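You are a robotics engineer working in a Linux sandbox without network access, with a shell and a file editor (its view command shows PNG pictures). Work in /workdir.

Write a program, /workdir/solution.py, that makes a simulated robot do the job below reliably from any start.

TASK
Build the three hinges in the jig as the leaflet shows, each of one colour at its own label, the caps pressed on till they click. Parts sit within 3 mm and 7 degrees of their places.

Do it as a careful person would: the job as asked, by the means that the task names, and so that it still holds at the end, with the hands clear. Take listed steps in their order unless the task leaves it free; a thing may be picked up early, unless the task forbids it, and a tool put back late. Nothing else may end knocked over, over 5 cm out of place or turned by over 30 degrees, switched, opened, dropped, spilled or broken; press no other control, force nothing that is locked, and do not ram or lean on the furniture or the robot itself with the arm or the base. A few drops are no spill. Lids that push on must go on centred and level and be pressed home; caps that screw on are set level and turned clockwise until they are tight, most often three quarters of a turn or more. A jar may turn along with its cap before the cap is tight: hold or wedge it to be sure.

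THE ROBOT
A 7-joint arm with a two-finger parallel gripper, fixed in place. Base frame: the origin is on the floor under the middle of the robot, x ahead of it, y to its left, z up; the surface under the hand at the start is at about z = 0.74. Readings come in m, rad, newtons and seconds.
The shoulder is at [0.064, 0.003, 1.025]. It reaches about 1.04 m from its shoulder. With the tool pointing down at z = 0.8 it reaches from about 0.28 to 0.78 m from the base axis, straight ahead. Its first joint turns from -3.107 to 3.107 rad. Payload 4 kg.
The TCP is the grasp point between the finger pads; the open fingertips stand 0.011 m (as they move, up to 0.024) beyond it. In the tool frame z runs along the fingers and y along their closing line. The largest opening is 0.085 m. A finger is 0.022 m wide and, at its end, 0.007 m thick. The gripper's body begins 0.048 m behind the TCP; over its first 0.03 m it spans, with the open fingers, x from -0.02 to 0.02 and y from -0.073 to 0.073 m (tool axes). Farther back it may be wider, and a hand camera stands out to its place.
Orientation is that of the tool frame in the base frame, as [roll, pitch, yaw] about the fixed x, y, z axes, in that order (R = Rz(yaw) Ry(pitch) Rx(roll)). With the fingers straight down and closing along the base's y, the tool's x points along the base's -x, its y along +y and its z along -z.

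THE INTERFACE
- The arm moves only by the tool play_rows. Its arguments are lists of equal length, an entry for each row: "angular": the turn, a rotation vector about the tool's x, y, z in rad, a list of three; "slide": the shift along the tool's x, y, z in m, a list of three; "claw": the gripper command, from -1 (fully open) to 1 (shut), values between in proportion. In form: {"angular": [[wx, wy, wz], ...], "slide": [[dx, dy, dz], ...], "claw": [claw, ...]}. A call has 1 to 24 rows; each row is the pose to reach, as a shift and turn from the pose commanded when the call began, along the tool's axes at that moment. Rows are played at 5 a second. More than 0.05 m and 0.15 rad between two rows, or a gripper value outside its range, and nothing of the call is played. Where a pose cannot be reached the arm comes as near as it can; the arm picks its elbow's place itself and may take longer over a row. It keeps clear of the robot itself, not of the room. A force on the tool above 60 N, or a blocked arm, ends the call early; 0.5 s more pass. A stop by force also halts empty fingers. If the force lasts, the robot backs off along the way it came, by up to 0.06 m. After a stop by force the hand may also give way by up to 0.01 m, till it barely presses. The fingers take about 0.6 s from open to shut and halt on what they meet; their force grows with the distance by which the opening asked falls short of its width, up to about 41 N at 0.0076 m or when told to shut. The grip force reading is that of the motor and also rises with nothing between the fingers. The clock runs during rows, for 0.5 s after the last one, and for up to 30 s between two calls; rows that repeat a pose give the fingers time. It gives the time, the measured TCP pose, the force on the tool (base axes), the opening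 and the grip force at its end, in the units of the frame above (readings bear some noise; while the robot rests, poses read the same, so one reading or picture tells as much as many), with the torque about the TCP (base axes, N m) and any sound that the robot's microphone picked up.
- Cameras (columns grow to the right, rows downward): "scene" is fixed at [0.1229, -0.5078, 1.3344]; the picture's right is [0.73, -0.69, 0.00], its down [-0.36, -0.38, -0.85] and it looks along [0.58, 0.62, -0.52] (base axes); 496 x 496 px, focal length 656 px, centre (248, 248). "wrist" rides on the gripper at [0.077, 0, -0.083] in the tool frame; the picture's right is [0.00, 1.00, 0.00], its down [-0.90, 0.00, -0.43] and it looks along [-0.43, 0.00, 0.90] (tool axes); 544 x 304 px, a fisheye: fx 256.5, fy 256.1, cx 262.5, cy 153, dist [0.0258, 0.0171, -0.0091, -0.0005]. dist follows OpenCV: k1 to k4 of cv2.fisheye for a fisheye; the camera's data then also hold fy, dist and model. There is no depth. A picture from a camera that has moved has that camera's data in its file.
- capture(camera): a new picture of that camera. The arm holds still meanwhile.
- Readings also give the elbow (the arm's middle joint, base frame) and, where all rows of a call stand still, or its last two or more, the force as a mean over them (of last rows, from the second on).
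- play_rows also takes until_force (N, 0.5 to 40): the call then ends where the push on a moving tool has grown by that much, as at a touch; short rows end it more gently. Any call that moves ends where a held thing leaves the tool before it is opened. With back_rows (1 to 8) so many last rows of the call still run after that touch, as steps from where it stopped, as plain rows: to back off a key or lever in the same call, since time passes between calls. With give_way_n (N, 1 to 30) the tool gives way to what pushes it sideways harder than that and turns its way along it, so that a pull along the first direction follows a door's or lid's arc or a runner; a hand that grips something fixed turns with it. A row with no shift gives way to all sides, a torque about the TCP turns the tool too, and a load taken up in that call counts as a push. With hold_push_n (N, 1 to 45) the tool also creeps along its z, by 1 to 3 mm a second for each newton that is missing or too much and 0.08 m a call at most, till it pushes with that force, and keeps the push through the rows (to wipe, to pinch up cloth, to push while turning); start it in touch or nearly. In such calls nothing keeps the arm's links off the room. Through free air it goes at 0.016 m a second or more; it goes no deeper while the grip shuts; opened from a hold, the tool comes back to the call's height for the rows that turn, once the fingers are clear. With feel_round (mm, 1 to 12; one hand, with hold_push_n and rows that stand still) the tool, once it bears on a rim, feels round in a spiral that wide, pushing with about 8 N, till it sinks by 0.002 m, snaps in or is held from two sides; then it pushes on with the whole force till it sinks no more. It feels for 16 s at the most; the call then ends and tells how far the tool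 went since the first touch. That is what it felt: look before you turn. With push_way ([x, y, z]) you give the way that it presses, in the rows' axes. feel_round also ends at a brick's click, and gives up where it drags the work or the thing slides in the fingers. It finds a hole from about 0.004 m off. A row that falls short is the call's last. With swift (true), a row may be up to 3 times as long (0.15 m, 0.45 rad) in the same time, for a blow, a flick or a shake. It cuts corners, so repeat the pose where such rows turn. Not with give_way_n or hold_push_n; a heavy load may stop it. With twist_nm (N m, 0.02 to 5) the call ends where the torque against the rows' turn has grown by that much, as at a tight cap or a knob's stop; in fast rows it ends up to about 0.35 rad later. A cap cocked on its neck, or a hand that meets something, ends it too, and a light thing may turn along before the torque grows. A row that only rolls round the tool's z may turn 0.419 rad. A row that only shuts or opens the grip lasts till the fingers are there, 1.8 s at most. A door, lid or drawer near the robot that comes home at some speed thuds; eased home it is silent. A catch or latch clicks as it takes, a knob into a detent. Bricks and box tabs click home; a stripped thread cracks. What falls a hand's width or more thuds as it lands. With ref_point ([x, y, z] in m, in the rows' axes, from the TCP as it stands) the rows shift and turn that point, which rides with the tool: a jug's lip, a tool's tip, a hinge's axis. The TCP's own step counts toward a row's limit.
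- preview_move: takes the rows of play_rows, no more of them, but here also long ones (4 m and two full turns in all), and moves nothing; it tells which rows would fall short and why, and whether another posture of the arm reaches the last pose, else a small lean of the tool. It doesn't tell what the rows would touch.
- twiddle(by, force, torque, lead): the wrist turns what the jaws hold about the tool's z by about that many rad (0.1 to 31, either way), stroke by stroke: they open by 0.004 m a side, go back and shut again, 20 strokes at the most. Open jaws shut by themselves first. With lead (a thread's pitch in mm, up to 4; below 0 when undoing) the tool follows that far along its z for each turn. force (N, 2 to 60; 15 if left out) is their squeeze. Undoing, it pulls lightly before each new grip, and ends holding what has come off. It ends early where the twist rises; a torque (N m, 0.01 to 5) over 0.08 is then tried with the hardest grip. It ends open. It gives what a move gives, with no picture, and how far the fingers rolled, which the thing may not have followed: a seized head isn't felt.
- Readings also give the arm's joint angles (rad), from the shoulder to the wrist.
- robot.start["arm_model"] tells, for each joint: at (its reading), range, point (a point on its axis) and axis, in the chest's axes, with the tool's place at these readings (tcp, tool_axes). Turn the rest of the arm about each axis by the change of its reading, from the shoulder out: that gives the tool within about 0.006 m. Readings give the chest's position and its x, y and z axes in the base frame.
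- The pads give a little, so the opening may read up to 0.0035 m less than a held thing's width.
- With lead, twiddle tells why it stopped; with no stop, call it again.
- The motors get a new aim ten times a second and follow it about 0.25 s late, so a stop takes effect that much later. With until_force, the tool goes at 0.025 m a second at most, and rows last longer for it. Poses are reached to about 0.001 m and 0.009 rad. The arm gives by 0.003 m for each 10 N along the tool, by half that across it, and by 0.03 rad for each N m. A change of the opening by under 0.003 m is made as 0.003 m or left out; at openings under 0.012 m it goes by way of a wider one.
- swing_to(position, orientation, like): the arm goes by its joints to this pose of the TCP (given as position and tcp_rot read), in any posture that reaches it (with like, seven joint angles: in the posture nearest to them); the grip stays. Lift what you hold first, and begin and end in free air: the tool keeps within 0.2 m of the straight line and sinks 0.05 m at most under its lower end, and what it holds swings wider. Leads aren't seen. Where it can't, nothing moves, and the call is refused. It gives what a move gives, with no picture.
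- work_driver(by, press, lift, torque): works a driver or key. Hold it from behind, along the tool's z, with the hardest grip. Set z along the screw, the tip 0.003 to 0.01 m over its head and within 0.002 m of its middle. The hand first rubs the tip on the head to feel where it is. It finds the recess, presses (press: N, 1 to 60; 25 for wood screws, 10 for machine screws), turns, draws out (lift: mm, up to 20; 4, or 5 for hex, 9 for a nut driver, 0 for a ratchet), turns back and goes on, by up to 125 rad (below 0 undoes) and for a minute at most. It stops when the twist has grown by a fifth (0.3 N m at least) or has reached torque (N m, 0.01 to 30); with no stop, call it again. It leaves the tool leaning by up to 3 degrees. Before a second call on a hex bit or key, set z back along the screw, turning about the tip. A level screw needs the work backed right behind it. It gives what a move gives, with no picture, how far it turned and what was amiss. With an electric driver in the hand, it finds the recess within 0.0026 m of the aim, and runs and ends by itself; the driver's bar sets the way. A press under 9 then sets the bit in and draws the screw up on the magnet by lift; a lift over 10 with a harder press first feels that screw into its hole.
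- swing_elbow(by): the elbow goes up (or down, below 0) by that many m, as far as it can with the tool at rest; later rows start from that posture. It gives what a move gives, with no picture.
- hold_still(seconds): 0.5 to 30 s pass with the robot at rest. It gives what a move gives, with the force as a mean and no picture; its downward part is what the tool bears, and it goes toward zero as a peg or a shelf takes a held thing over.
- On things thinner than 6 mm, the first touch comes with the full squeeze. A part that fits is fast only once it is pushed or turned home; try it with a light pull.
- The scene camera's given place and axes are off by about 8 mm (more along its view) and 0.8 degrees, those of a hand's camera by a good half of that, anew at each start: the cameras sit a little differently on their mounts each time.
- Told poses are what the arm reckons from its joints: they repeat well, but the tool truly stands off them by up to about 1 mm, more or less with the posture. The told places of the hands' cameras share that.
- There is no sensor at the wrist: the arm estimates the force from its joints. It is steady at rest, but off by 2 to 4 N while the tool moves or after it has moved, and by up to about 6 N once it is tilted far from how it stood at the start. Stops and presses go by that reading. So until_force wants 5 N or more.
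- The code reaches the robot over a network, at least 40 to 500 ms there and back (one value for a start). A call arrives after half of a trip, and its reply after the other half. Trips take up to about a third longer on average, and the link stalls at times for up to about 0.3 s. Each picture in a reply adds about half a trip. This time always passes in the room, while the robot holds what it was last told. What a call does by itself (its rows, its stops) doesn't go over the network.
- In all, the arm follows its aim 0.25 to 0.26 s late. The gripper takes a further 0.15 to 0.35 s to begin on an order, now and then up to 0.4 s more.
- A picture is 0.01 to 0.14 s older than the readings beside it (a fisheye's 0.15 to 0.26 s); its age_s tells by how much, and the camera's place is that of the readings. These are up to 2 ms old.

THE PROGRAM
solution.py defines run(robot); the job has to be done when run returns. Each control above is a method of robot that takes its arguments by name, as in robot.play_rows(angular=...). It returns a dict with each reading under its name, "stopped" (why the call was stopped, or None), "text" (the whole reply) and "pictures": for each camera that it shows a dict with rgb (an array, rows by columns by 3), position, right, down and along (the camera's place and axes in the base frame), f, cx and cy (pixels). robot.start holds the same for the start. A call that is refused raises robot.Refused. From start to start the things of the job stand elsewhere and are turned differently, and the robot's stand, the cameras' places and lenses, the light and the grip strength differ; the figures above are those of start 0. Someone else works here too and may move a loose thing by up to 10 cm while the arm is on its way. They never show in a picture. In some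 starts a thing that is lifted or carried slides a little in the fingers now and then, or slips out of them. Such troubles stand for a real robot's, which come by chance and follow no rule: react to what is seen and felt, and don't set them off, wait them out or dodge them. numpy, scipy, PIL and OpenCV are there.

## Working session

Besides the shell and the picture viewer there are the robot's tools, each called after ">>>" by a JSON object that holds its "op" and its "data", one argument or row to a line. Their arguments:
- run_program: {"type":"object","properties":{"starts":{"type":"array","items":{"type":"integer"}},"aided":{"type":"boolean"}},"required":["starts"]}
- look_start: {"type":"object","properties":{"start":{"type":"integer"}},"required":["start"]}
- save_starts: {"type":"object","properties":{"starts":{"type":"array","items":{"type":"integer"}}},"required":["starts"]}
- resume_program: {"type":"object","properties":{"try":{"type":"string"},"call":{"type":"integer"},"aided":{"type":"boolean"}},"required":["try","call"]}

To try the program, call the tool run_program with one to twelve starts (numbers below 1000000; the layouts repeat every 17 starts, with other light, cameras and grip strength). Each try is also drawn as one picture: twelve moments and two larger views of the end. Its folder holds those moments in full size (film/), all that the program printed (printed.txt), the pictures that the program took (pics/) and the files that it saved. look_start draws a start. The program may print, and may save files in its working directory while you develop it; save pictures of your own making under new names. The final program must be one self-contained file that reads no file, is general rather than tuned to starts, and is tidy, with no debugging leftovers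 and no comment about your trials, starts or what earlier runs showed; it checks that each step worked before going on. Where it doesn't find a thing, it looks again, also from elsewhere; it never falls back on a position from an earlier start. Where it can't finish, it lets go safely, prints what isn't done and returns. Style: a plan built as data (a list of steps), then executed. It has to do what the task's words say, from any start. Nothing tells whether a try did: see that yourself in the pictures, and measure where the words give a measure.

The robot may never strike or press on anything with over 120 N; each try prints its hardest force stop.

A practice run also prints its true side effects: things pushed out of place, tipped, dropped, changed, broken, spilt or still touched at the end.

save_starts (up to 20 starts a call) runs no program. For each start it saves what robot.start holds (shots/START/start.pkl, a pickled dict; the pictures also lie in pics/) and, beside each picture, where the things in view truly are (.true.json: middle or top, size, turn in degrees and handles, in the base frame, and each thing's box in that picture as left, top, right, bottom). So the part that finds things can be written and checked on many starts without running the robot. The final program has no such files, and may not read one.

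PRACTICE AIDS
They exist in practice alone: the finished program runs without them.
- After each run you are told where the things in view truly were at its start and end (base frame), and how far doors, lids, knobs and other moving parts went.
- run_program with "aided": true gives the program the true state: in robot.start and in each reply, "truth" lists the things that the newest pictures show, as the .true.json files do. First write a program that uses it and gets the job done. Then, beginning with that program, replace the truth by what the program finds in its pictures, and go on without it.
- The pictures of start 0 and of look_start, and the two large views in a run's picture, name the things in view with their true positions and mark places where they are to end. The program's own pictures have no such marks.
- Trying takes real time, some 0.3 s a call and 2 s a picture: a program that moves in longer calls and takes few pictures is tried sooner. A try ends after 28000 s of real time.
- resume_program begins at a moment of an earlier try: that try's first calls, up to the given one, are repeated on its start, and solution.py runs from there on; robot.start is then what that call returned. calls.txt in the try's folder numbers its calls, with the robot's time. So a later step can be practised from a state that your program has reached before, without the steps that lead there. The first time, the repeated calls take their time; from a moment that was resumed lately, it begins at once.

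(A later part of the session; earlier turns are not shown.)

```bash
cd /workdir && cat src/a_geometry.py src/c_arm.py
```

```text
"""Builds three hinges in their jig, in the order of the leaflet.

The parts are found by fitting edge models to pictures of the wrist camera.
Lengths are in millimetres and angles in radians; a pose is a 4 x 4 matrix, in
the base frame unless it is said otherwise.
"""
import contextlib
import copy
import functools
import itertools
import math
from collections import namedtuple

import cv2
import numpy as np
from numpy.linalg import inv, norm
from scipy import ndimage
from scipy.spatial import KDTree
from scipy.spatial.transform import Rotation

PI = math.pi
UP = np.array([0.0, 0.0, 1.0])


class Trouble(Exception):
    """An action did not work; the step may be tried again."""


# ---------------------------------------------------------------- poses

def pose(rotation=np.eye(3), place=(0, 0, 0)):
    matrix = np.eye(4)
    matrix[:3, :3] = rotation
    matrix[:3, 3] = place
    return matrix


def shift(x=0.0, y=0.0, z=0.0):
    return pose(place=(x, y, z))


def turn(axis, angle):
    i, j = {'x': (1, 2), 'y': (2, 0), 'z': (0, 1)}[axis]
    matrix = np.eye(4)
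    matrix[i, i] = matrix[j, j] = math.cos(angle)
    matrix[j, i], matrix[i, j] = math.sin(angle), -math.sin(angle)
    return matrix


def twist(step):
    """The pose of a shift and a rotation vector."""
    return pose(Rotation.from_rotvec(step[3:]).as_matrix(), step[:3])


def untwist(matrix):
    return np.r_[matrix[:3, 3], Rotation.from_matrix(matrix[:3, :3]).as_rotvec()]


def moved(matrix, points):
    return np.asarray(points, float) @ matrix[:3, :3].T + matrix[:3, 3]


def unit(vectors):
    return vectors / (norm(vectors, axis=-1, keepdims=True) + 1e-12)


def angle_between(a, b):
    return math.acos(np.clip(unit(a) @ unit(b), -1, 1))


def bearing(vector):
    return math.atan2(vector[1], vector[0])


def facing(way):
    """A turn that takes the z axis along the way."""
    return turn('z', bearing(way)) @ turn('y', angle_between(way, UP))


def yaws(where, count):
    return [where @ turn('z', yaw) for yaw in np.linspace(0, 2 * PI, count, endpoint=False)]


def spread(low, high, spacing):
    return np.linspace(low, high, max(2, math.ceil((high - low) / spacing) + 1))


def lattice(xs, ys, zs):
    return np.stack(np.meshgrid(xs, ys, zs, indexing='ij'), -1).reshape(-1, 3).astype(float)


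# ---------------------------------------------------------------- shapes
# An edge is an array with a row (point, direction) for each sample of it.

def line(start, end, spacing=1.5):
    start, end = np.array(start, float), np.array(end, float)
    count = max(1, round(norm(end - start) / spacing))
    points = start + np.outer((np.arange(count) + 0.5) / count, end - start)
    return np.c_[points, np.tile(unit(end - start), (count, 1))]


def ring(radius, frame=np.eye(4), spacing=1.5):
    angles = np.linspace(0, 2 * PI, round(2 * PI * radius / spacing), endpoint=False)
    cos, sin, zero = np.cos(angles), np.sin(angles), 0 * angles
    return moved_edge(frame, np.c_[radius * cos, radius * sin, zero, -sin, cos, zero])


def outline(xs, ys, z, spacing):
    corners = [(xs[i], ys[j], z) for i, j in ((0, 0), (1, 0), (1, 1), (0, 1))]
    return np.vstack([line(corners[i - 1], corners[i], spacing) for i in range(4)])


def moved_edge(frame, edge):
    return np.c_[moved(frame, edge[:, :3]), edge[:, 3:] @ frame[:3, :3].T]


def slab_span(starts, ways, low, high):
    """Where rays enter and leave the space between two parallel planes."""
    ways = np.where(abs(ways) < 1e-9, 1e-9, ways)
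    a, b = (low - starts) / ways, (high - starts) / ways
    return np.minimum(a, b), np.maximum(a, b)


def round_span(starts, ways, radius):
    """Where rays enter and leave a circle or a ball about the origin."""
    a, b = (ways ** 2).sum(1) + 1e-12, (starts * ways).sum(1)
    root = np.sqrt(np.maximum(b * b - a * ((starts ** 2).sum(1) - radius ** 2), 0))
    return (-b - root) / a, (-b + root) / a


class Box:
    def __init__(self, xs, ys, zs):
        self.low, self.high = np.sort(np.array([xs, ys, zs], float)).T

    def distance(self, points):
        excess = np.maximum(self.low - points, points - self.high)
        return norm(np.maximum(excess, 0), axis=1) + np.minimum(excess.max(1), 0)

    def span(self, starts, ways, swell):
        enter, leave = slab_span(starts, ways, self.low - swell, self.high + swell)
        return enter.max(1), leave.min(1)

    def corners(self):
        return lattice(*zip(self.low, self.high))

    def edges(self, eye, spacing):
        pairs = itertools.combinations(self.corners(), 2)
        return np.vstack([line(a, b, spacing) for a, b in pairs if (a != b).sum() == 1])

    def skin(self, spacing):
        points = lattice(*[spread(a, b, spacing) for a, b in zip(self.low, self.high)])
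        return points[self.distance(points) > -0.01]


class Rod:
    """A cylinder along the z axis of its frame."""

    def __init__(self, radius, low, high, frame=np.eye(4)):
        self.radius, self.low, self.high = radius, low, high
        self.frame, self.inverse = frame, inv(frame)

    def distance(self, points):
        x, y, z = moved(self.inverse, points).T
        return np.maximum(np.hypot(x, y) - self.radius, np.maximum(self.low - z, z - self.high))

    def span(self, starts, ways, swell):
        starts, ways = moved(self.inverse, starts), ways @ self.frame[:3, :3]
        side = round_span(starts[:, :2], ways[:, :2], self.radius + swell)
        ends = slab_span(starts[:, 2], ways[:, 2], self.low - swell, self.high + swell)
        return np.maximum(side[0], ends[0]), np.minimum(side[1], ends[1])

    def edges(self, eye, spacing):
        eye = moved(self.inverse, eye)
        edges = [ring(self.radius, shift(z=z), spacing) for z in (self.low, self.high)]
        if norm(eye[:2]) > self.radius:
            for sign in (-1, 1):
                angle = bearing(eye) + sign * math.acos(self.radius / norm(eye[:2]))
                x, y = self.radius * math.cos(angle), self.radius * math.sin(angle)
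                edges.append(line((x, y, self.low), (x, y, self.high), spacing))
        return moved_edge(self.frame, np.vstack(edges))

    def skin(self, spacing):
        rings = [ring(self.radius, shift(z=z), spacing) for z in spread(self.low, self.high, spacing)]
        return moved(self.frame, np.vstack(rings)[:, :3])


class Ball:
    def __init__(self, radius, height):
        self.radius, self.centre = radius, height * UP

    def distance(self, points):
        return norm(points - self.centre, axis=1) - self.radius

    def span(self, starts, ways, swell):
        return round_span(starts - self.centre, ways, self.radius + swell)

    def edges(self, eye, spacing):
        sight = eye - self.centre
        lift = self.radius ** 2 / norm(sight)
        frame = shift(*self.centre) @ facing(sight) @ shift(z=lift)
        return ring(math.sqrt(self.radius ** 2 - lift ** 2), frame, spacing)

    def skin(self, spacing):
        return self.centre + self.radius * unit(Box(*[(-1, 1)] * 3).skin(spacing / self.radius))


class Shape:
    """Solids, and marks on their faces such as the mouths of holes."""

    def __init__(self, solids, marks=(), spacing=1.5):
        self.solids, self.marks, self.spacing = list(solids), list(marks), spacing
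        self.skin = np.vstack([solid.skin(2.5 * spacing) for solid in solids])
        low, high = self.skin.min(0), self.skin.max(0)
        self.bounds, self.middle = Box(*zip(low, high)), (low + high) / 2
        self.radius = norm(high - low) / 2

    def __add__(self, other):
        return Shape(self.solids + other.solids, self.marks + other.marks)

    def distance(self, points):
        return np.min([solid.distance(points) for solid in self.solids], 0)

    def hides(self, points, eye, swell=-0.06):
        """Which of the points the shape hides from the eye."""
        ways = unit(eye - points)
        hidden = np.zeros(len(points), bool)
        for solid in self.solids:
            enter, leave = solid.span(points, ways, swell)
            hidden |= leave > np.maximum(enter, 0) + 0.2
        return hidden

    def edges(self, eye):
        """The edges that the eye can see."""
        edges = list(self.marks)
        for solid in self.solids:
            edge = solid.edges(eye, self.spacing)
            for other in self.solids:
                if other is not solid:
                    edge = edge[other.distance(edge[:, :3]) > 0.03]
            edges.append(edge)
        edges = np.vstack(edges)
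        return edges[~self.hides(edges[:, :3], eye)]


def leaf_marks(half, holes):
    """Screw holes, countersunk on one face, and the seams of plate and knuckle."""
    marks = [line((8.55, y, 0), (8.55, y, LEAF_HEIGHT)) for y in (-half, half)]
    for (x, z), (y, radius) in itertools.product(holes, ((half, 2.2), (-half, 4.0))):
        marks.append(ring(radius, shift(x, y, z) @ turn('x', PI / 2)))
    return marks


def jig_marks():
    """The keyhole pockets and their labels."""
    marks = []
    for pocket in POCKETS:
        keyhole = np.vstack([ring(9.25, shift(z=POCKET_DEPTH), 2.5), outline((0, 46), (-2.65, 2.65), POCKET_DEPTH, 2.5)])
        in_slot = (keyhole[:, 0] > 0) & (abs(keyhole[:, 1]) < 2.6) & (keyhole[:, 0] < 10)
        keyhole = keyhole[~in_slot & (norm(keyhole[:, :2], axis=1) > 9.2)]
        label = outline(*LABEL, POCKET_DEPTH, 4)
        marks += [moved_edge(pocket, keyhole), moved_edge(pocket, label)]
    return marks


# A part's frame has its origin in the middle of the lower end, z along the
# hinge's axis and x along a leaf's plate.
KNUCKLE, LEAF_HEIGHT, BORE, CAP_BALL = 8.8, 36.0, 4.1, 14.3
TABLE_HEIGHT, BOARD_THICKNESS, JIG_HEIGHT, POCKET_DEPTH = 740.0, 10.0, 22.0, 12.0
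POCKETS = [shift(x, 6, JIG_HEIGHT - POCKET_DEPTH) for x in (-105, -5, 95)]
LABEL = (-23.3, 47), (-33, -14.7)
SHAPES = {
    'square leaf': Shape(
        [Rod(KNUCKLE, 0, LEAF_HEIGHT), Box((0, 44.8), (-2.25, 2.25), (0, LEAF_HEIGHT))],
        [ring(BORE, shift(z=LEAF_HEIGHT))] + leaf_marks(2.25, [(20, 18), (34, 9), (34, 27)])),
    'round leaf': Shape(
        [Rod(KNUCKLE, 0, LEAF_HEIGHT), Box((0, 21.7), (-2.1, 2.1), (0, LEAF_HEIGHT)),
         Rod(18, -2.1, 2.1, shift(21.7, 0, 18) @ turn('x', PI / 2))],
        [ring(BORE), ring(BORE, shift(z=LEAF_HEIGHT))] + leaf_marks(2.1, [(29, 18)])),
    'pin': Shape([Rod(3.9, 1, 52), Rod(2.9, 0, 53)]),
    'washer': Shape([Rod(KNUCKLE, 0, 5)], [ring(4.45), ring(4.45, shift(z=5))]),
    'cap': Shape([Rod(4, 0, 6.7), Rod(8.75, 6.7, CAP_BALL), Ball(8.75, CAP_BALL)]),
    'pin holder': Shape([Rod(8.5, 0, 16)], [ring(4.3, shift(z=16))]),
    'washer holder': Shape([Rod(6, -9, 0), Rod(3.2, 0, 7)]),
    'cap holder': Shape([Rod(8.5, -1, 6.6)], [ring(4.3, shift(z=6.6))]),
    'jig': Shape([Box((-150, 150), (-30, 30), (0, JIG_HEIGHT))], jig_marks(), 3),
    'label': Shape([Box(*LABEL, (POCKET_DEPTH - 1, POCKET_DEPTH))], spacing=5),
    'leaflet': Shape([Box((-201, 201), (0, 4), (0, 295))], spacing=5),
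}
LEAVES = ('square leaf', 'round leaf')
SLIM_PIN = Shape([Rod(2.9, 0.3, 52.7)])
IN_HOLDER = {kind: SHAPES[kind] + SHAPES[kind + ' holder'] for kind in ('pin', 'washer', 'cap')}

# The ways in which parts rest: the pose on a floor at z = 0, the height of the
# outline that shows from above, and in how many directions it is looked for.
Rest = namedtuple('Rest', 'kind pose level turns holder')
ON_ITS_SIDE = turn('x', PI / 2)
CAP_RESTS = [shift(z=-moved(tilt, SHAPES['cap'].skin)[:, 2].min()) @ tilt
             for tilt in (turn('x', angle) for angle in (0, 0.9, 1.64, 2.43, PI))]
RESTS = [
    Rest('square leaf', shift(), 36, 48, False),
    Rest('round leaf', shift(), 36, 48, False),
    Rest('square leaf', shift(z=KNUCKLE) @ turn('y', 0.147) @ ON_ITS_SIDE, 7, 48, False),
    Rest('round leaf', shift(z=KNUCKLE) @ turn('y', 0.169) @ ON_ITS_SIDE, 7, 48, False),
    Rest('pin', shift(), 16, 1, True),
    Rest('pin', shift(), 53, 1, False),
    Rest('pin', shift(z=3.9) @ ON_ITS_SIDE, 4, 48, False),
    Rest('washer', shift(z=9), 14, 1, True),
    Rest('washer', shift(), 5, 1, False),
    Rest('cap', shift(z=1), 15, 1, True),
    Rest('cap', CAP_RESTS[2], 8, 24, False),
    Rest('cap holder', shift(z=1), 8, 1, False),
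]


# ---------------------------------------------------------------- the arm

WIDEST = 85.0
TOUCH = 9.0     # newtons at which a guarded move ends
HOVER = 55.0    # how high above a grasp the hand stops to look
CAMERA = shift(77, 0, -83.3) @ turn('z', PI / 2) @ turn('x', -0.4446)
HAND_BODY = [
    Box((-20, 20), (-73, 73), (-78, -48)),      # knuckles of the fingers
    Box((-38, 38), (-42, 42), (-140, -78)),     # motor
    Box((38, 96), (-18, 18), (-120, -78)),      # camera
    Box((-60, -38), (-25, 25), (-140, -90)),    # socket
    Box((38, 82), (-46, 46), (-175, -135)),     # vision module
    Box((-46, 46), (-46, 46), (-355, -140)),    # wrist
]
LOWEST_JOINTS = np.array([-2.9, -0.6, -1, 0.36, -2.2, 0, -2.8])
HIGHEST_JOINTS = np.array([2.9, 2.0, 1, 2.4, 2.2, 1.95, 2.8])
LEAST_BEND = 0.2    # a wrist that is any straighter in the plane of the arm may flip over


def joint_room(angles):
    bend = angles[5] * math.cos(angles[4])
    return np.r_[np.minimum(angles - LOWEST_JOINTS, HIGHEST_JOINTS - angles), bend - LEAST_BEND]


def fingertip(opening):
    """How far the fingertips stand beyond the TCP."""
    return math.sqrt(57.5 ** 2 - (opening / 2 - 5.7) ** 2) - 33


def fingers(opening):
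    """The two pads and then the links behind them, in the tool's frame."""
    tip, inner = fingertip(opening), opening / 2
    sections = ((11, 7.5, tip - 37.5, tip), (13.5, 17, tip - 40, tip - 21), (19.5, 31, -48, tip - 37))
    return [Box((-half, half), (side * inner, side * min(inner + thickness, 73)), (back, front))
            for half, thickness, back, front in sections for side in (-1, 1)]


def pointing(heading, pitch):
    """Fingers down, the camera towards the heading, then pitched that way too."""
    return turn('z', heading) @ turn('y', -pitch) @ turn('x', PI)


class Arm:
    """Moves the tool, and knows what it reaches with the elbow up."""

    def __init__(self, robot):
        self.robot, self.claw, self.clicks = robot, -1.0, 0
        model = robot.start['arm_model']
        chest = pose(np.array(robot.start['chest axes']).T, 1e3 * np.array(robot.start['chest position']))
        joints = moved(chest, 1e3 * np.array(model['point'] + [model['tcp']]))
        self.shoulder = np.r_[joints[0, :2], joints[1, 2]]
        self.links = [norm(joints[i + 2] - joints[i]) for i in (1, 3, 5)]
        self.note(robot.start, np.eye(4))

    def note(self, reply, aim):
        """Keeps the readings, and the commanded pose as far as they bear it out."""
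        self.reply = reply
        self.clicks += 'snap' in reply.get('text', '')
        self.at = pose(Rotation.from_euler('xyz', reply['tcp_rot']).as_matrix(), 1e3 * np.array(reply['position']))
        self.opening = 1e3 * reply['gripper_width']
        self.force = np.array(reply.get('mean force', reply['force']), float)
        error = untwist(inv(aim) @ self.at)
        self.aim = pose((aim if norm(error[3:]) < 0.016 else self.at)[:3, :3],
                        (aim if norm(error[:3]) < 1.8 else self.at)[:3, 3])

    def joints(self, tool, slack=0.0):
        """The joint angles for a pose of the tool, or None if it is out of reach."""
        upper, fore, hand = self.links
        wrist = tool[:3, 3] - hand * tool[:3, 2] - self.shoulder
        cosine = (wrist @ wrist - upper ** 2 - fore ** 2) / (2 * upper * fore)
        elbow = math.acos(min(max(cosine, -1), 1))
        lean = angle_between(wrist, UP) - math.atan2(fore * math.sin(elbow), upper + fore * math.cos(elbow))
        rest = (turn('z', bearing(wrist)) @ turn('y', lean + elbow)).T @ tool
        angles = np.array([bearing(wrist), lean, 0, elbow, -bearing(rest[:3, 2]),
                           angle_between(rest[:3, 2], UP), math.atan2(rest[2, 1], rest[2, 0])])
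        return angles if joint_room(angles).min() > -slack else None

    def tool_at(self, q):
        upper, fore, hand = [shift(z=length) for length in self.links]
        return (shift(*self.shoulder) @ turn('z', q[0]) @ turn('y', q[1]) @ upper @ turn('z', -q[2])
                @ turn('y', q[3]) @ fore @ turn('z', -q[4]) @ turn('y', q[5]) @ hand @ turn('z', PI - q[6]))

    def strain(self, tool):
        """A cost that grows as the joints near their limits."""
        angles = self.joints(tool)
        if angles is None:
            return math.inf
        return (np.maximum(1 - joint_room(angles) / 0.35, 0) ** 2).sum() + 0.15 * angles[4] ** 2 + 0.02 * angles[6] ** 2

    def play(self, poses, **options):
        """Plays the poses as rows, and tells whether the tool went all the way."""
        for first in range(0, len(poses), 24):
            batch = poses[first:first + 24]
            steps = np.array([untwist(inv(self.aim) @ row) for row in batch])
            reply = self.robot.play_rows(slide=(steps[:, :3] / 1e3).tolist(), angular=steps[:, 3:].tolist(),
                                         claw=[self.claw] * len(batch), **options)
            self.note(reply, batch[-1])
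            if self.reply['stopped'] or 'out of reach' in self.reply['text']:
                return False
        return True

    def follow(self, path, stride, **options):
        """Plays rows along a path, which is a function from 0..1 to poses."""
        marks = np.linspace(0, 1, 41)
        poses = [path(t) for t in marks]
        steps = np.array([untwist(inv(a) @ b) for a, b in zip(poses, poses[1:])])
        sizes = np.maximum(norm(steps[:, :3], axis=1) / stride, norm(steps[:, 3:], axis=1) / 0.115)
        rows = np.r_[0, np.cumsum(sizes + 1e-9)]
        stops = np.interp(np.linspace(0, rows[-1], math.ceil(rows[-1]) + 1)[1:], rows, marks)
        return self.play([path(t) for t in stops] + [poses[-1]], **options)

    def slide(self, goal, stride=20.0, **options):
        """Goes to the goal in a straight line."""
        start = self.aim
        way = untwist(inv(start) @ goal)
        return self.follow(lambda t: start @ twist(t * way), stride, **options)

    def steer(self, goal, tip, heights):
        """Comes down over the goal by stages, and keeps the tip, a point of the tool, in line by the readings."""
        if not self.slide(shift(z=heights[0]) @ goal @ inv(self.at) @ self.aim, 10):
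            return False
        for height in heights[1:]:
            error = moved(goal, tip) + height * UP - moved(self.at, tip)
            if not self.slide(shift(*error) @ self.aim, 3, until_force=TOUCH):
                return False
        return True

    def rise(self, height):
        return self.slide(shift(z=height) @ self.aim, 10)

    def rest(self):
        return self.play([self.aim] * 2)

    def press_till_click(self):
        """Pushes down harder and harder, holding the hand in line as the arm bends, and eases off again."""
        start, unloaded, clicks, sent = self.at, self.force[2], self.clicks, np.eye(4)
        while self.clicks == clicks and self.force[2] - unloaded < 45 and norm(sent[:3, 3]) < 70:
            error = untwist(inv(self.at) @ shift(z=self.at[2, 3] - start[2, 3]) @ start)
            step = twist(0.6 * error - np.r_[2.5 * self.at[2, :3], 0, 0, 0])
            if not self.play([self.aim @ step] * 2):
                return
            sent = sent @ step
        self.slide(self.aim @ inv(sent), 5)

    def swing(self, goal):
        """Goes to the goal by the joints, which also brings the elbow up."""
        reply = self.robot.swing_to(position=(goal[:3, 3] / 1e3).tolist(), like=self.joints(goal, 1).tolist(),
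                                    orientation=Rotation.from_matrix(goal[:3, :3]).as_euler('xyz').tolist())
        self.note(reply, goal)

    def unwind(self, home):
        """Brings a wrist that has flipped over back, in the free air at home."""
        if self.reply['joint angles'][5] < 0 or abs(self.reply['joint angles'][4]) > 2:
            self.rise(HOVER)
            self.slide(pose(self.aim[:3, :3], home[:3, 3]))
            self.swing(home)

    def lift_elbow(self):
        """The arm lets its elbow wander, which costs it reach."""
        if abs(self.reply['joint angles'][2]) > 0.5:
            self.note(self.robot.swing_elbow(by=0.4), self.aim)

    def grip(self, opening):
        self.claw = float(np.clip(1 - 2 * opening / WIDEST, -1, 1))
        self.play([self.aim] * 5)
```

```bash
cd /workdir && cat src/d_vision.py
```

```text
# ---------------------------------------------------------------- pictures

FAINT = 4.0     # grey levels per pixel of an edge that is only just told from grain


def sample(image, pixels, mode=cv2.INTER_LINEAR):
    """The image's values at an array of (column, row) places."""
    places = pixels.astype(np.float32).reshape(len(pixels), -1, 2)
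    return cv2.remap(image, places, None, mode).reshape(*pixels.shape[:-1], -1)


def edge_field(image):
    """The direction across the edges, doubled, with a length near 1 on clear ones."""
    across, down = (cv2.Sobel(image, cv2.CV_32F, *order, scale=1 / 8) for order in ((1, 0), (0, 1)))
    aa, dd, ad = (across ** 2).sum(2), (down ** 2).sum(2), (across * down).sum(2)
    around = 0.5 * (aa + dd + cv2.GaussianBlur(aa + dd, (0, 0), 1.5))
    return np.dstack([aa - dd, 2 * ad]) / (around + FAINT ** 2)[..., None]


def doubled(normals):
    x, y = normals.T
    return np.c_[x * x - y * y, 2 * x * y]


class Thing:
    """Something on the bench. A part in its holder is seen together with it."""

    def __init__(self, kind, where, holder=False, shape=None, host=None):
        self.kind, self.pose, self.holder, self.own_shape = kind, where, holder, shape or SHAPES[kind]
        self.host, self.paint, self.hinge, self.placed = host, None, None, False

    @property
    def shape(self):
        return IN_HOLDER[self.kind] if self.holder else self.own_shape

    @property
    def looks(self):
        """The shape as pictures show it. The flanks of a fallen pin mirror the floor."""
        return SLIM_PIN if self.kind == 'pin' and abs(self.pose[2, 2]) < 0.8 else self.shape

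    @property
    def middle(self):
        return moved(self.pose, self.shape.middle)

    def bare_holder(self):
        return Thing(self.kind + ' holder', self.pose)

    def points(self):
        return moved(self.pose, self.shape.skin)

    def distance(self, points):
        return self.shape.distance(moved(inv(self.pose), points))

    def hides(self, points, eye, swell=-0.06):
        inverse = inv(self.pose)
        return self.shape.hides(moved(inverse, points), moved(inverse, eye), swell)


class View:
    """A picture, with the places of the camera and the hand that go with it."""

    def __init__(self, picture, mount=np.eye(4), opening=None, doubt=1.5):
        self.picture, self.doubt = picture, doubt
        self.image = cv2.GaussianBlur(picture['rgb'].astype(np.float32), (0, 0), 0.6)
        self.field = edge_field(self.image)
        self.muted, self.backdrop = np.zeros(self.field.shape[:2], np.uint8), None
        axes = np.array([picture[name] for name in ('right', 'down', 'along')]).T
        told = pose(Rotation.from_matrix(axes).as_matrix(), 1e3 * np.array(picture['position']))
        self.tool, self.camera = told @ inv(CAMERA), told @ mount
        self.hand = opening is not None and Thing('hand', self.tool, shape=Shape(fingers(opening), spacing=20))

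    @property
    def eye(self):
        return self.camera[:3, 3]

    def pixels(self, points):
        lens = self.picture
        x, y, z = ((points - self.eye) @ self.camera[:3, :3]).T
        off_axis = np.hypot(x, y) + 1e-9
        angle = np.minimum(np.arctan2(off_axis, z), 1.3)
        spread_out = angle * np.polyval([*lens['dist'][::-1], 1], angle ** 2) if 'dist' in lens else np.tan(angle)
        scale = spread_out / off_axis
        return np.c_[lens['cx'] + lens['f'] * scale * x, lens['cy'] + lens.get('fy', lens['f']) * scale * y]

    def sees(self, points):
        pixels = self.pixels(points)
        seen = ((pixels > 4) & (pixels < np.array(self.image.shape[1::-1]) - 5)).all(1)
        if self.hand:
            seen &= unit(points - self.eye) @ self.camera[:3, 2] > 0.6
            seen[seen] = ~self.hand.hides(points[seen], self.eye, self.doubt)
        return seen

    def trace(self, thing, scenery):
        """The thing's visible edges: points, pixels, normals, and pixels across per mm of shift."""
        edges = moved_edge(thing.pose, thing.looks.edges(moved(inv(thing.pose), self.eye)))
        edges = edges[self.sees(edges[:, :3])]
        sight = unit(thing.middle - self.eye)
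        for other in scenery:
            aside = norm(np.cross(other.middle - self.eye, sight))
            if other is not thing and aside < other.shape.radius + thing.shape.radius:
                edges = edges[~other.hides(edges[:, :3], self.eye)]
        points = edges[:, :3]
        pixels = self.pixels(points)
        slopes = np.stack([self.pixels(points + 0.1 * axis) - pixels for axis in np.eye(3)], -1) / 0.1
        along = np.einsum('nij,nj->ni', slopes, edges[:, 3:])
        normals = unit(along)[:, ::-1] * (-1, 1)
        clear = norm(along, axis=1) > 0.25 * norm(slopes, axis=(1, 2))
        return points[clear], pixels[clear], normals[clear], np.einsum('ni,nij->nj', normals, slopes)[clear]

    def nearest_edges(self, pixels, normals, span):
        """How far along each normal the likeliest edge lies, and how clear it is (0..1)."""
        steps = np.arange(-span - 1, span + 1.01, 0.5)
        places = pixels[:, None] + normals[:, None] * steps[:, None]
        sideways = normals[:, None, ::-1] * (-1, 1)
        profile = sum(sample(self.image, places + k * sideways, cv2.INTER_CUBIC) for k in (-0.8, 0, 0.8)) / 3
        slope = norm(profile[:, 2:] - profile[:, :-2], axis=2)
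        before, here, after, steps = slope[:, :-2], slope[:, 1:-1], slope[:, 2:], steps[2:-2]
        appeal = ((here > before) & (here >= after)) * np.sqrt(here) * np.exp(-(steps / span) ** 2)
        best = np.arange(len(pixels)), appeal.argmax(1)
        before, here, after, found = before[best], here[best], after[best], appeal[best] > 0
        offsets = steps[best[1]] + found * 0.25 * (before - after) / np.minimum(before - 2 * here + after, -1e-6)
        return offsets, found * here ** 2 / (here ** 2 + (1.5 * FAINT) ** 2)

    def agreement(self, pixels, normals):
        """How well the picture shows edges with these normals at these pixels (-1..1)."""
        return np.clip((sample(self.field, pixels) * doubled(normals)).sum(-1), -1, 1)

    def cover(self, things):
        """A mask of the pixels that the things take up."""
        mask = np.zeros_like(self.muted)
        for thing in things:
            cv2.fillConvexPoly(mask, cv2.convexHull(self.pixels(thing.points()).round().astype(np.int32)), 1)
        return cv2.dilate(mask, np.ones((5, 5)))

    def mute(self, backdrop):
        """From now on, the jig's own edges and the print on its labels are no evidence of a part."""
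        columns, rows = self.trace(backdrop.jig, [])[1].round().astype(int).T
        edges = np.zeros_like(self.muted)
        edges[rows, columns] = 1
        self.muted, self.backdrop = cv2.dilate(edges, np.ones((5, 5))), backdrop

    def unexplained(self, things):
        """The edge field, blanked where the things are."""
        return self.field * (self.cover(things) | self.muted == 0)[..., None]

    def news(self, earlier, things):
        """A view of the edges that neither the things nor an earlier view from the same place account for."""
        points = moved(self.camera, lattice((-150, 0, 150), (-100, 0, 100), [280]))
        warp, _ = cv2.estimateAffine2D(earlier.pixels(points), self.pixels(points), method=cv2.LMEDS)
        before = cv2.warpAffine(norm(earlier.field, axis=2), warp, self.field.shape[1::-1])
        news = copy.copy(self)
        news.image = np.maximum(norm(self.unexplained(things), axis=2) - cv2.dilate(before, np.ones((3, 3))) - 0.2, 0)
        return news


# ---------------------------------------------------------------- fitting
# How far a fit may go: shifts along, then turns about, the axes of a frame.

RESTING = (6, 6, 0.01, 1e-4, 1e-4, 0.2)
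LEVEL = (6, 6, 6, 1e-4, 1e-4, 0.2)
FREE = (6, 6, 6, 0.3, 0.3, 0.3)
MOUNT_PLAY = (5, 5, 5, 0.01, 0.01, 0.01)
Evidence = namedtuple('Evidence', 'share weight')


def levers(points, slopes, frame):
    """Pixels across the edges for each shift and turn of the points in a frame."""
    return np.c_[slopes @ frame[:3, :3], np.cross(points - frame[:3, 3], slopes) @ frame[:3, :3]]


def fit(things, views, scenery, freedom, spans=(3, 2, 1.5, 1.5), frame=None, calibrate=False):
    """Moves the things, and when calibrating the camera on its mount, till the edges match.

    Returns the change of the mount.
    """
    frames = [shift(*thing.middle) if frame is None else frame for thing in things]
    starts, cameras = [thing.pose for thing in things], [view.camera for view in views]
    stiffness = np.r_[np.tile(freedom, len(things)), MOUNT_PLAY if calibrate else [1e-9] * 6] ** -2.0
    state = np.zeros(len(stiffness))
    for span in spans:
        system, pull = np.diag(stiffness), -stiffness * state
        for (i, thing), view in itertools.product(enumerate(things), views):
            points, pixels, normals, slopes = view.trace(thing, scenery)
            if len(points) < 8:
                continue
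            offsets, clearness = view.nearest_edges(pixels, normals, span)
            weights = 3 * clearness / (1 + (offsets / (0.45 * span)) ** 2) ** 2
            weights[points[:, 2] < thing.points()[:, 2].min() + 1] *= 0.2    # shadows blur the foot
            rows = np.c_[levers(points, slopes, frames[i]), -levers(points, slopes, view.camera)]
            index = np.r_[6 * i:6 * i + 6, -6:0]
            system[np.ix_(index, index)] += rows.T @ (rows * weights[:, None])
            pull[index] += rows.T @ (weights * offsets)
        state += np.linalg.solve(system, pull)
        for i, thing in enumerate(things):
            thing.pose = frames[i] @ twist(state[6 * i:6 * i + 6]) @ inv(frames[i]) @ starts[i]
        for view, camera in zip(views, cameras):
            view.camera = camera @ twist(state[-6:])
    return twist(state[-6:])


def align(thing, views, scenery, ranges, frame=None):
    """Tries a grid of shifts and turns, one range for each of the six, and keeps the best."""
    frame = shift(*thing.middle) if frame is None else frame
    steps = [np.linspace(-size, size, 2 * math.ceil(size / grain) + 1)
             for size, grain in zip(ranges, [0.9] * 3 + [0.045] * 3)]
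    trials = np.array(list(itertools.product(*steps)))
    scores = -0.04 * ((trials / np.maximum(ranges, 1e-9)) ** 2).sum(1)
    for view in views:
        points, pixels, normals, slopes = view.trace(thing, scenery)
        if len(points) >= 8:
            across = trials @ levers(points, slopes, frame).T
            scores += view.agreement(pixels + normals * across[..., None], normals).mean(1)
    thing.pose = frame @ twist(trials[scores.argmax()]) @ inv(frame) @ thing.pose


def evidence(thing, views, scenery):
    """The share of the thing's edges that the pictures bear out, and its weight in mm of edge."""
    marks = []
    for view in views:
        points, pixels, normals, slopes = view.trace(thing, scenery)
        if view.backdrop and len(points):
            muted = view.muted[tuple(pixels.round().astype(int).T[::-1])] > 0
            counted = ~muted & ~view.backdrop.explains(points, slopes, view.eye)
            pixels, normals = pixels[counted], normals[counted]
        if len(pixels) >= 8:
            offsets, clearness = view.nearest_edges(pixels, normals, 1.5)
            marks.append(view.agreement(pixels, normals) * (clearness > 0) * np.exp(-(offsets / 1.1) ** 2))
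    if not marks:
        return Evidence(0.0, 0.0)
    share = np.concatenate(marks).mean()
    return Evidence(share, (share - 0.22) * thing.shape.spacing * np.mean([len(m) for m in marks]))


def tints(colours):
    """Mainly the hue, which shadows and glints leave alone."""
    logs = np.log(colours + 12)
    return logs - 0.85 * logs.mean(-1, keepdims=True)


class Blot:
    """What stands out from the floors around a place, by its tint, its hue alone or its brightness."""

    def __init__(self, view, place, others, slabs):
        self.eye, sight, xs = view.eye, place - view.eye, np.linspace(-34, 34, 47)
        points = moved(shift(*place + 0.8 * sight) @ facing(sight), lattice(xs, xs, [0]))    # well behind the floors
        points = points[view.sees(points)]
        for other in others:
            if norm(np.cross(other.middle - place, unit(sight))) < other.shape.radius + 35:
                points = points[~other.hides(points, view.eye, 1.5)]
        floors, swollen = (np.max([level * slab.hides(points, view.eye, swell) for level, slab in enumerate(slabs, 1)], 0)
                           for swell in (-1.2, 1.2))
        plain = (floors == swollen) & (np.bincount(floors)[floors] > 150)
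        self.points, floors = points[plain], floors[plain]
        if len(self.points):
            seen = tints(sample(view.image, view.pixels(self.points)))
            if view.backdrop:
                seen -= view.backdrop.print_behind(self.points, view.eye)
            for floor in set(floors):
                seen[floors == floor] -= np.median(seen[floors == floor], 0)
            light = seen.mean(1)
            cues = np.c_[norm(seen, axis=1), norm(seen - light[:, None], axis=1), np.maximum(light, 0)]
            cues = np.minimum(cues, np.percentile(cues, 92, axis=0))
            self.cues = np.linalg.qr(cues - cues.mean(0))[0]

    def match(self, thing):
        """The correlation of the thing's silhouette with the mix of the cues that suits it best."""
        inside = thing.hides(self.points, self.eye, -0.5)
        return norm(unit(inside - inside.mean()) @ self.cues) if 50 < inside.sum() < len(inside) - 50 else 0.0


def blot_match(thing, blots):
    return np.mean([blot.match(thing) for blot in blots] or [0.0])


def fit_silhouette(thing, blots, reach=0):
    """Turns and shifts a cap on its floor till it covers the blots best."""
    def stepped(x, y, yaw):
        other, middle = copy.copy(thing), moved(thing.pose, CAP_BALL * UP)
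        other.pose = shift(x, y) @ shift(*middle) @ turn('z', yaw) @ shift(*-middle) @ thing.pose
        return other

    all_round = [(0, 0, yaw) for yaw in np.linspace(0, 2 * PI, 18, endpoint=False)]
    rounds = [lattice(np.arange(-reach, reach + 1, 4), np.arange(-reach, reach + 1, 4), [0]), all_round]
    rounds += [np.outer((0, -size, size), axis)
               for size in (2, 1.2, 1, 0.6, 0.4, 0.3, 0.2) for axis in np.diag([1, 1, 0.13])]
    for steps in rounds:
        thing.pose = max((stepped(*step) for step in steps), key=lambda other: blot_match(other, blots)).pose


def best_views(point, views, count):
    """The nearest views that show the point."""
    return sorted((view for view in views if view.sees(point[None])[0]), key=lambda view: norm(view.eye - point))[:count]


def paint(points, views, scenery=()):
    """The typical red, green and blue of the points."""
    colours = [np.zeros((1, 3))]
    for view in views:
        seen = points[view.sees(points)]
        for thing in scenery:
            seen = seen[~thing.hides(seen, view.eye)]
        if len(seen):
            colours.append(sample(view.image, view.pixels(seen)))
    return np.median(np.vstack(colours), 0) + 1


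def colour_gap(a, b):
    """How unlike two colours are; the hue counts for more than the brightness."""
    ratio = np.log(a / b)
    return ratio.mean() ** 2 + (ratio[0] - ratio[2]) ** 2


def upper_side(thing):
    """Points on the thing as it is seen from above, away from its outline."""
    radius = thing.shape.radius
    xs = np.arange(-radius, radius, 1.0)
    starts = thing.middle + lattice(xs, xs, [100])
    local, down = moved(inv(thing.pose), starts), np.tile(-thing.pose[2, :3], (len(starts), 1))
    spans = [solid.span(local, down, 0) for solid in thing.own_shape.solids]
    depth = np.min([np.where(leave > enter, enter, np.inf) for enter, leave in spans], 0)
    inside = ndimage.binary_erosion(np.isfinite(depth).reshape(len(xs), -1), iterations=2).ravel()
    return starts[inside] - np.outer(depth[inside], UP)


# ---------------------------------------------------------------- searching

class Chart:
    """The pictures redrawn from straight above, over a rectangle of the bench."""

    def __init__(self, views, frame, half_length, half_width, spacing=1.3):
        self.views, self.frame, self.spacing = views, pose(frame[:3, :3], frame[:3, 3] * (1, 1, 0)), spacing
        xs, ys = np.arange(-half_length, half_length, spacing), np.arange(-half_width, half_width, spacing)
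        self.places = moved(self.frame, lattice(xs, ys, [0])).reshape(len(xs), len(ys), 3).swapaxes(0, 1)
        self.fields = {}

    def blend(self, height, transform=np.asarray):
        """A mean of the pictures at this height that favours those from above, and where there is one."""
        coarse = cv2.resize(self.places, None, fx=1 / 6, fy=1 / 6, interpolation=cv2.INTER_AREA) + height * UP
        points, blank = coarse.reshape(-1, 3), np.zeros(self.places.shape, np.float32)
        total, weights = transform(blank), blank[..., :1] + 1e-9
        for view in self.views:
            weight = view.sees(points) * np.maximum(unit(view.eye - points)[:, 2], 0) ** 12
            if weight.any():
                pixels = view.pixels(self.places.reshape(-1, 3) + height * UP).reshape(*self.places.shape[:2], 2)
                weight = cv2.resize(weight.reshape(coarse.shape[:2]), pixels.shape[1::-1])[..., None]
                total, weights = total + weight * transform(sample(view.image, pixels)), weights + weight
        return (total / weights).astype(np.float32), weights[..., 0] > 1e-7

    def largest(self, mask):
        """The places that make up the largest patch of the mask."""
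        labels, _ = ndimage.label(ndimage.binary_closing(ndimage.binary_opening(mask, iterations=2), iterations=2))
        return self.places[(labels > 0) & (labels == np.bincount(labels[labels > 0], minlength=1).argmax())]

    def rectangle(self, mask, height):
        """The pose, length and width of the largest patch of the mask."""
        places = self.largest(mask)
        if not len(places):
            return shift(), 0, 0
        (x, y), (length, width), degrees = cv2.minAreaRect(places[:, :2].astype(np.float32))
        yaw = math.radians(degrees) + (PI / 2 if length < width else 0)
        return shift(x, y, height) @ turn('z', yaw), max(length, width), min(length, width)

    def matches(self, shape, rest, floor, level, turns):
        """Poses at which the shape's outline, level mm above the floor, shows, the clearest first."""
        height = 4 * round((floor + level) / 4)
        if height not in self.fields:
            self.fields[height] = cv2.GaussianBlur(self.blend(height, edge_field)[0], (0, 0), 0.6)
        middle = moved(rest, shape.middle) * (1, 1, 0)
        rest = shift(*-middle) @ rest
        edges = moved_edge(rest, shape.edges(moved(inv(rest), 280 * UP)))
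        edges = edges[(abs(edges[:, 2] - level) < 5.5) & (abs(edges[:, 5]) < 0.6)]
        reach = math.ceil(norm(edges[:, :2], axis=1).max() / self.spacing) + 1
        field = cv2.copyMakeBorder(self.fields[height], *[reach] * 4, cv2.BORDER_CONSTANT)
        best, best_yaws = np.zeros((2, *self.places.shape[:2]))
        for yaw in np.linspace(0, 2 * PI, turns, endpoint=False):
            edge = moved_edge(turn('z', yaw), edges)
            columns, rows = np.round(edge[:, :2] / self.spacing).astype(int).T + reach
            template = np.zeros((2 * reach + 1, 2 * reach + 1, 2), np.float32)
            np.add.at(template, (rows, columns), -doubled(unit(edge[:, 3:5])) / len(edge))
            score = cv2.matchTemplate(field, template, cv2.TM_CCORR)
            best_yaws[score > best], best = yaw, np.maximum(score, best)
        return [shift(*self.places[peak] + floor * UP) @ pose(self.frame[:3, :3]) @ turn('z', best_yaws[peak]) @ rest
                for peak in peaks(best, 11, 0.35)]


class Backdrop:
    """The top of the jig as it looks with nothing on it."""

    def __init__(self, jig, views):
        self.jig, self.height = jig, jig.pose[2, 3] + JIG_HEIGHT
        self.chart = Chart(views, jig.pose, *jig.shape.bounds.high[:2], 0.5)
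        colours = self.chart.blend(self.height)[0]
        self.field, self.print = edge_field(colours), tints(colours) - np.median(tints(colours), (0, 1))

    def behind(self, points, eye):
        """The pixels of the chart at which the lines of sight through the points end."""
        ends = eye + (points - eye) * (self.height - eye[2]) / (points - eye)[:, 2:]
        return (ends - self.chart.places[0, 0])[:, :2] @ self.chart.frame[:2, :2] / self.chart.spacing

    def print_behind(self, points, eye):
        return sample(self.print, self.behind(points, eye))

    def explains(self, points, slopes, eye):
        """Which of some edges lie along an edge of the print."""
        normals = unit(slopes[:, :2] @ self.chart.frame[:2, :2])
        places = self.behind(points, eye)[:, None] + normals[:, None] * np.array([[-1.5], [0], [1.5]])
        return (sample(self.field, places) * doubled(normals)[:, None]).sum(-1).max(1) > 0.3


def peaks(scores, size, least):
    """The local maxima of an array, the highest first."""
    found = np.argwhere((scores == ndimage.maximum_filter(scores, size)) & (scores > least))
    return sorted(map(tuple, found), key=lambda peak: -scores[peak])


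def attitudes(kind):
    """Turns that cover the ways in which a part can lie, if its two ends are taken as alike."""
    count, spins = (90, 24) if kind in LEAVES else (250, 1)
    ways = [turn('z', 2.4 * k) @ turn('y', math.acos(1 - k / count)) for k in range(count + 1)]
    return [where for way in ways for where in yaws(way, spins)]


def search_around(kind, spots, views, known, count):
    """Tries a part in every attitude with its lowest point level with each of the spots, and keeps the best."""
    fields = [cv2.GaussianBlur(view.unexplained(known), (0, 0), 2.2) for view in views]
    shape, centre, trials = SHAPES[kind], spots.mean(0), []
    for attitude in attitudes(kind):
        thing = Thing(kind, shift(*centre) @ attitude @ shift(*-shape.middle))
        lift = (centre[2] - thing.points()[:, 2].min()) * UP
        thing.pose, scores = shift(*lift) @ thing.pose, np.zeros(len(spots))
        for view, field in zip(views, fields):
            edges = moved_edge(thing.pose, thing.looks.edges(moved(inv(thing.pose), view.eye)))[::2]
            pixels, offsets = view.pixels(edges[:, :3]), view.pixels(spots + lift) - view.pixels(thing.middle[None])
            along = unit(view.pixels(edges[:, :3] + edges[:, 3:]) - pixels)
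            scores -= sample(field, pixels + offsets[:, None]).reshape(len(spots), -1) @ doubled(along).ravel() / len(edges) ** 0.7
        thing.pose = shift(*spots[scores.argmax()] - centre) @ thing.pose
        trials.append((scores.max(), thing))
    return [thing for _, thing in sorted(trials, key=lambda trial: -trial[0])[:count]]
```

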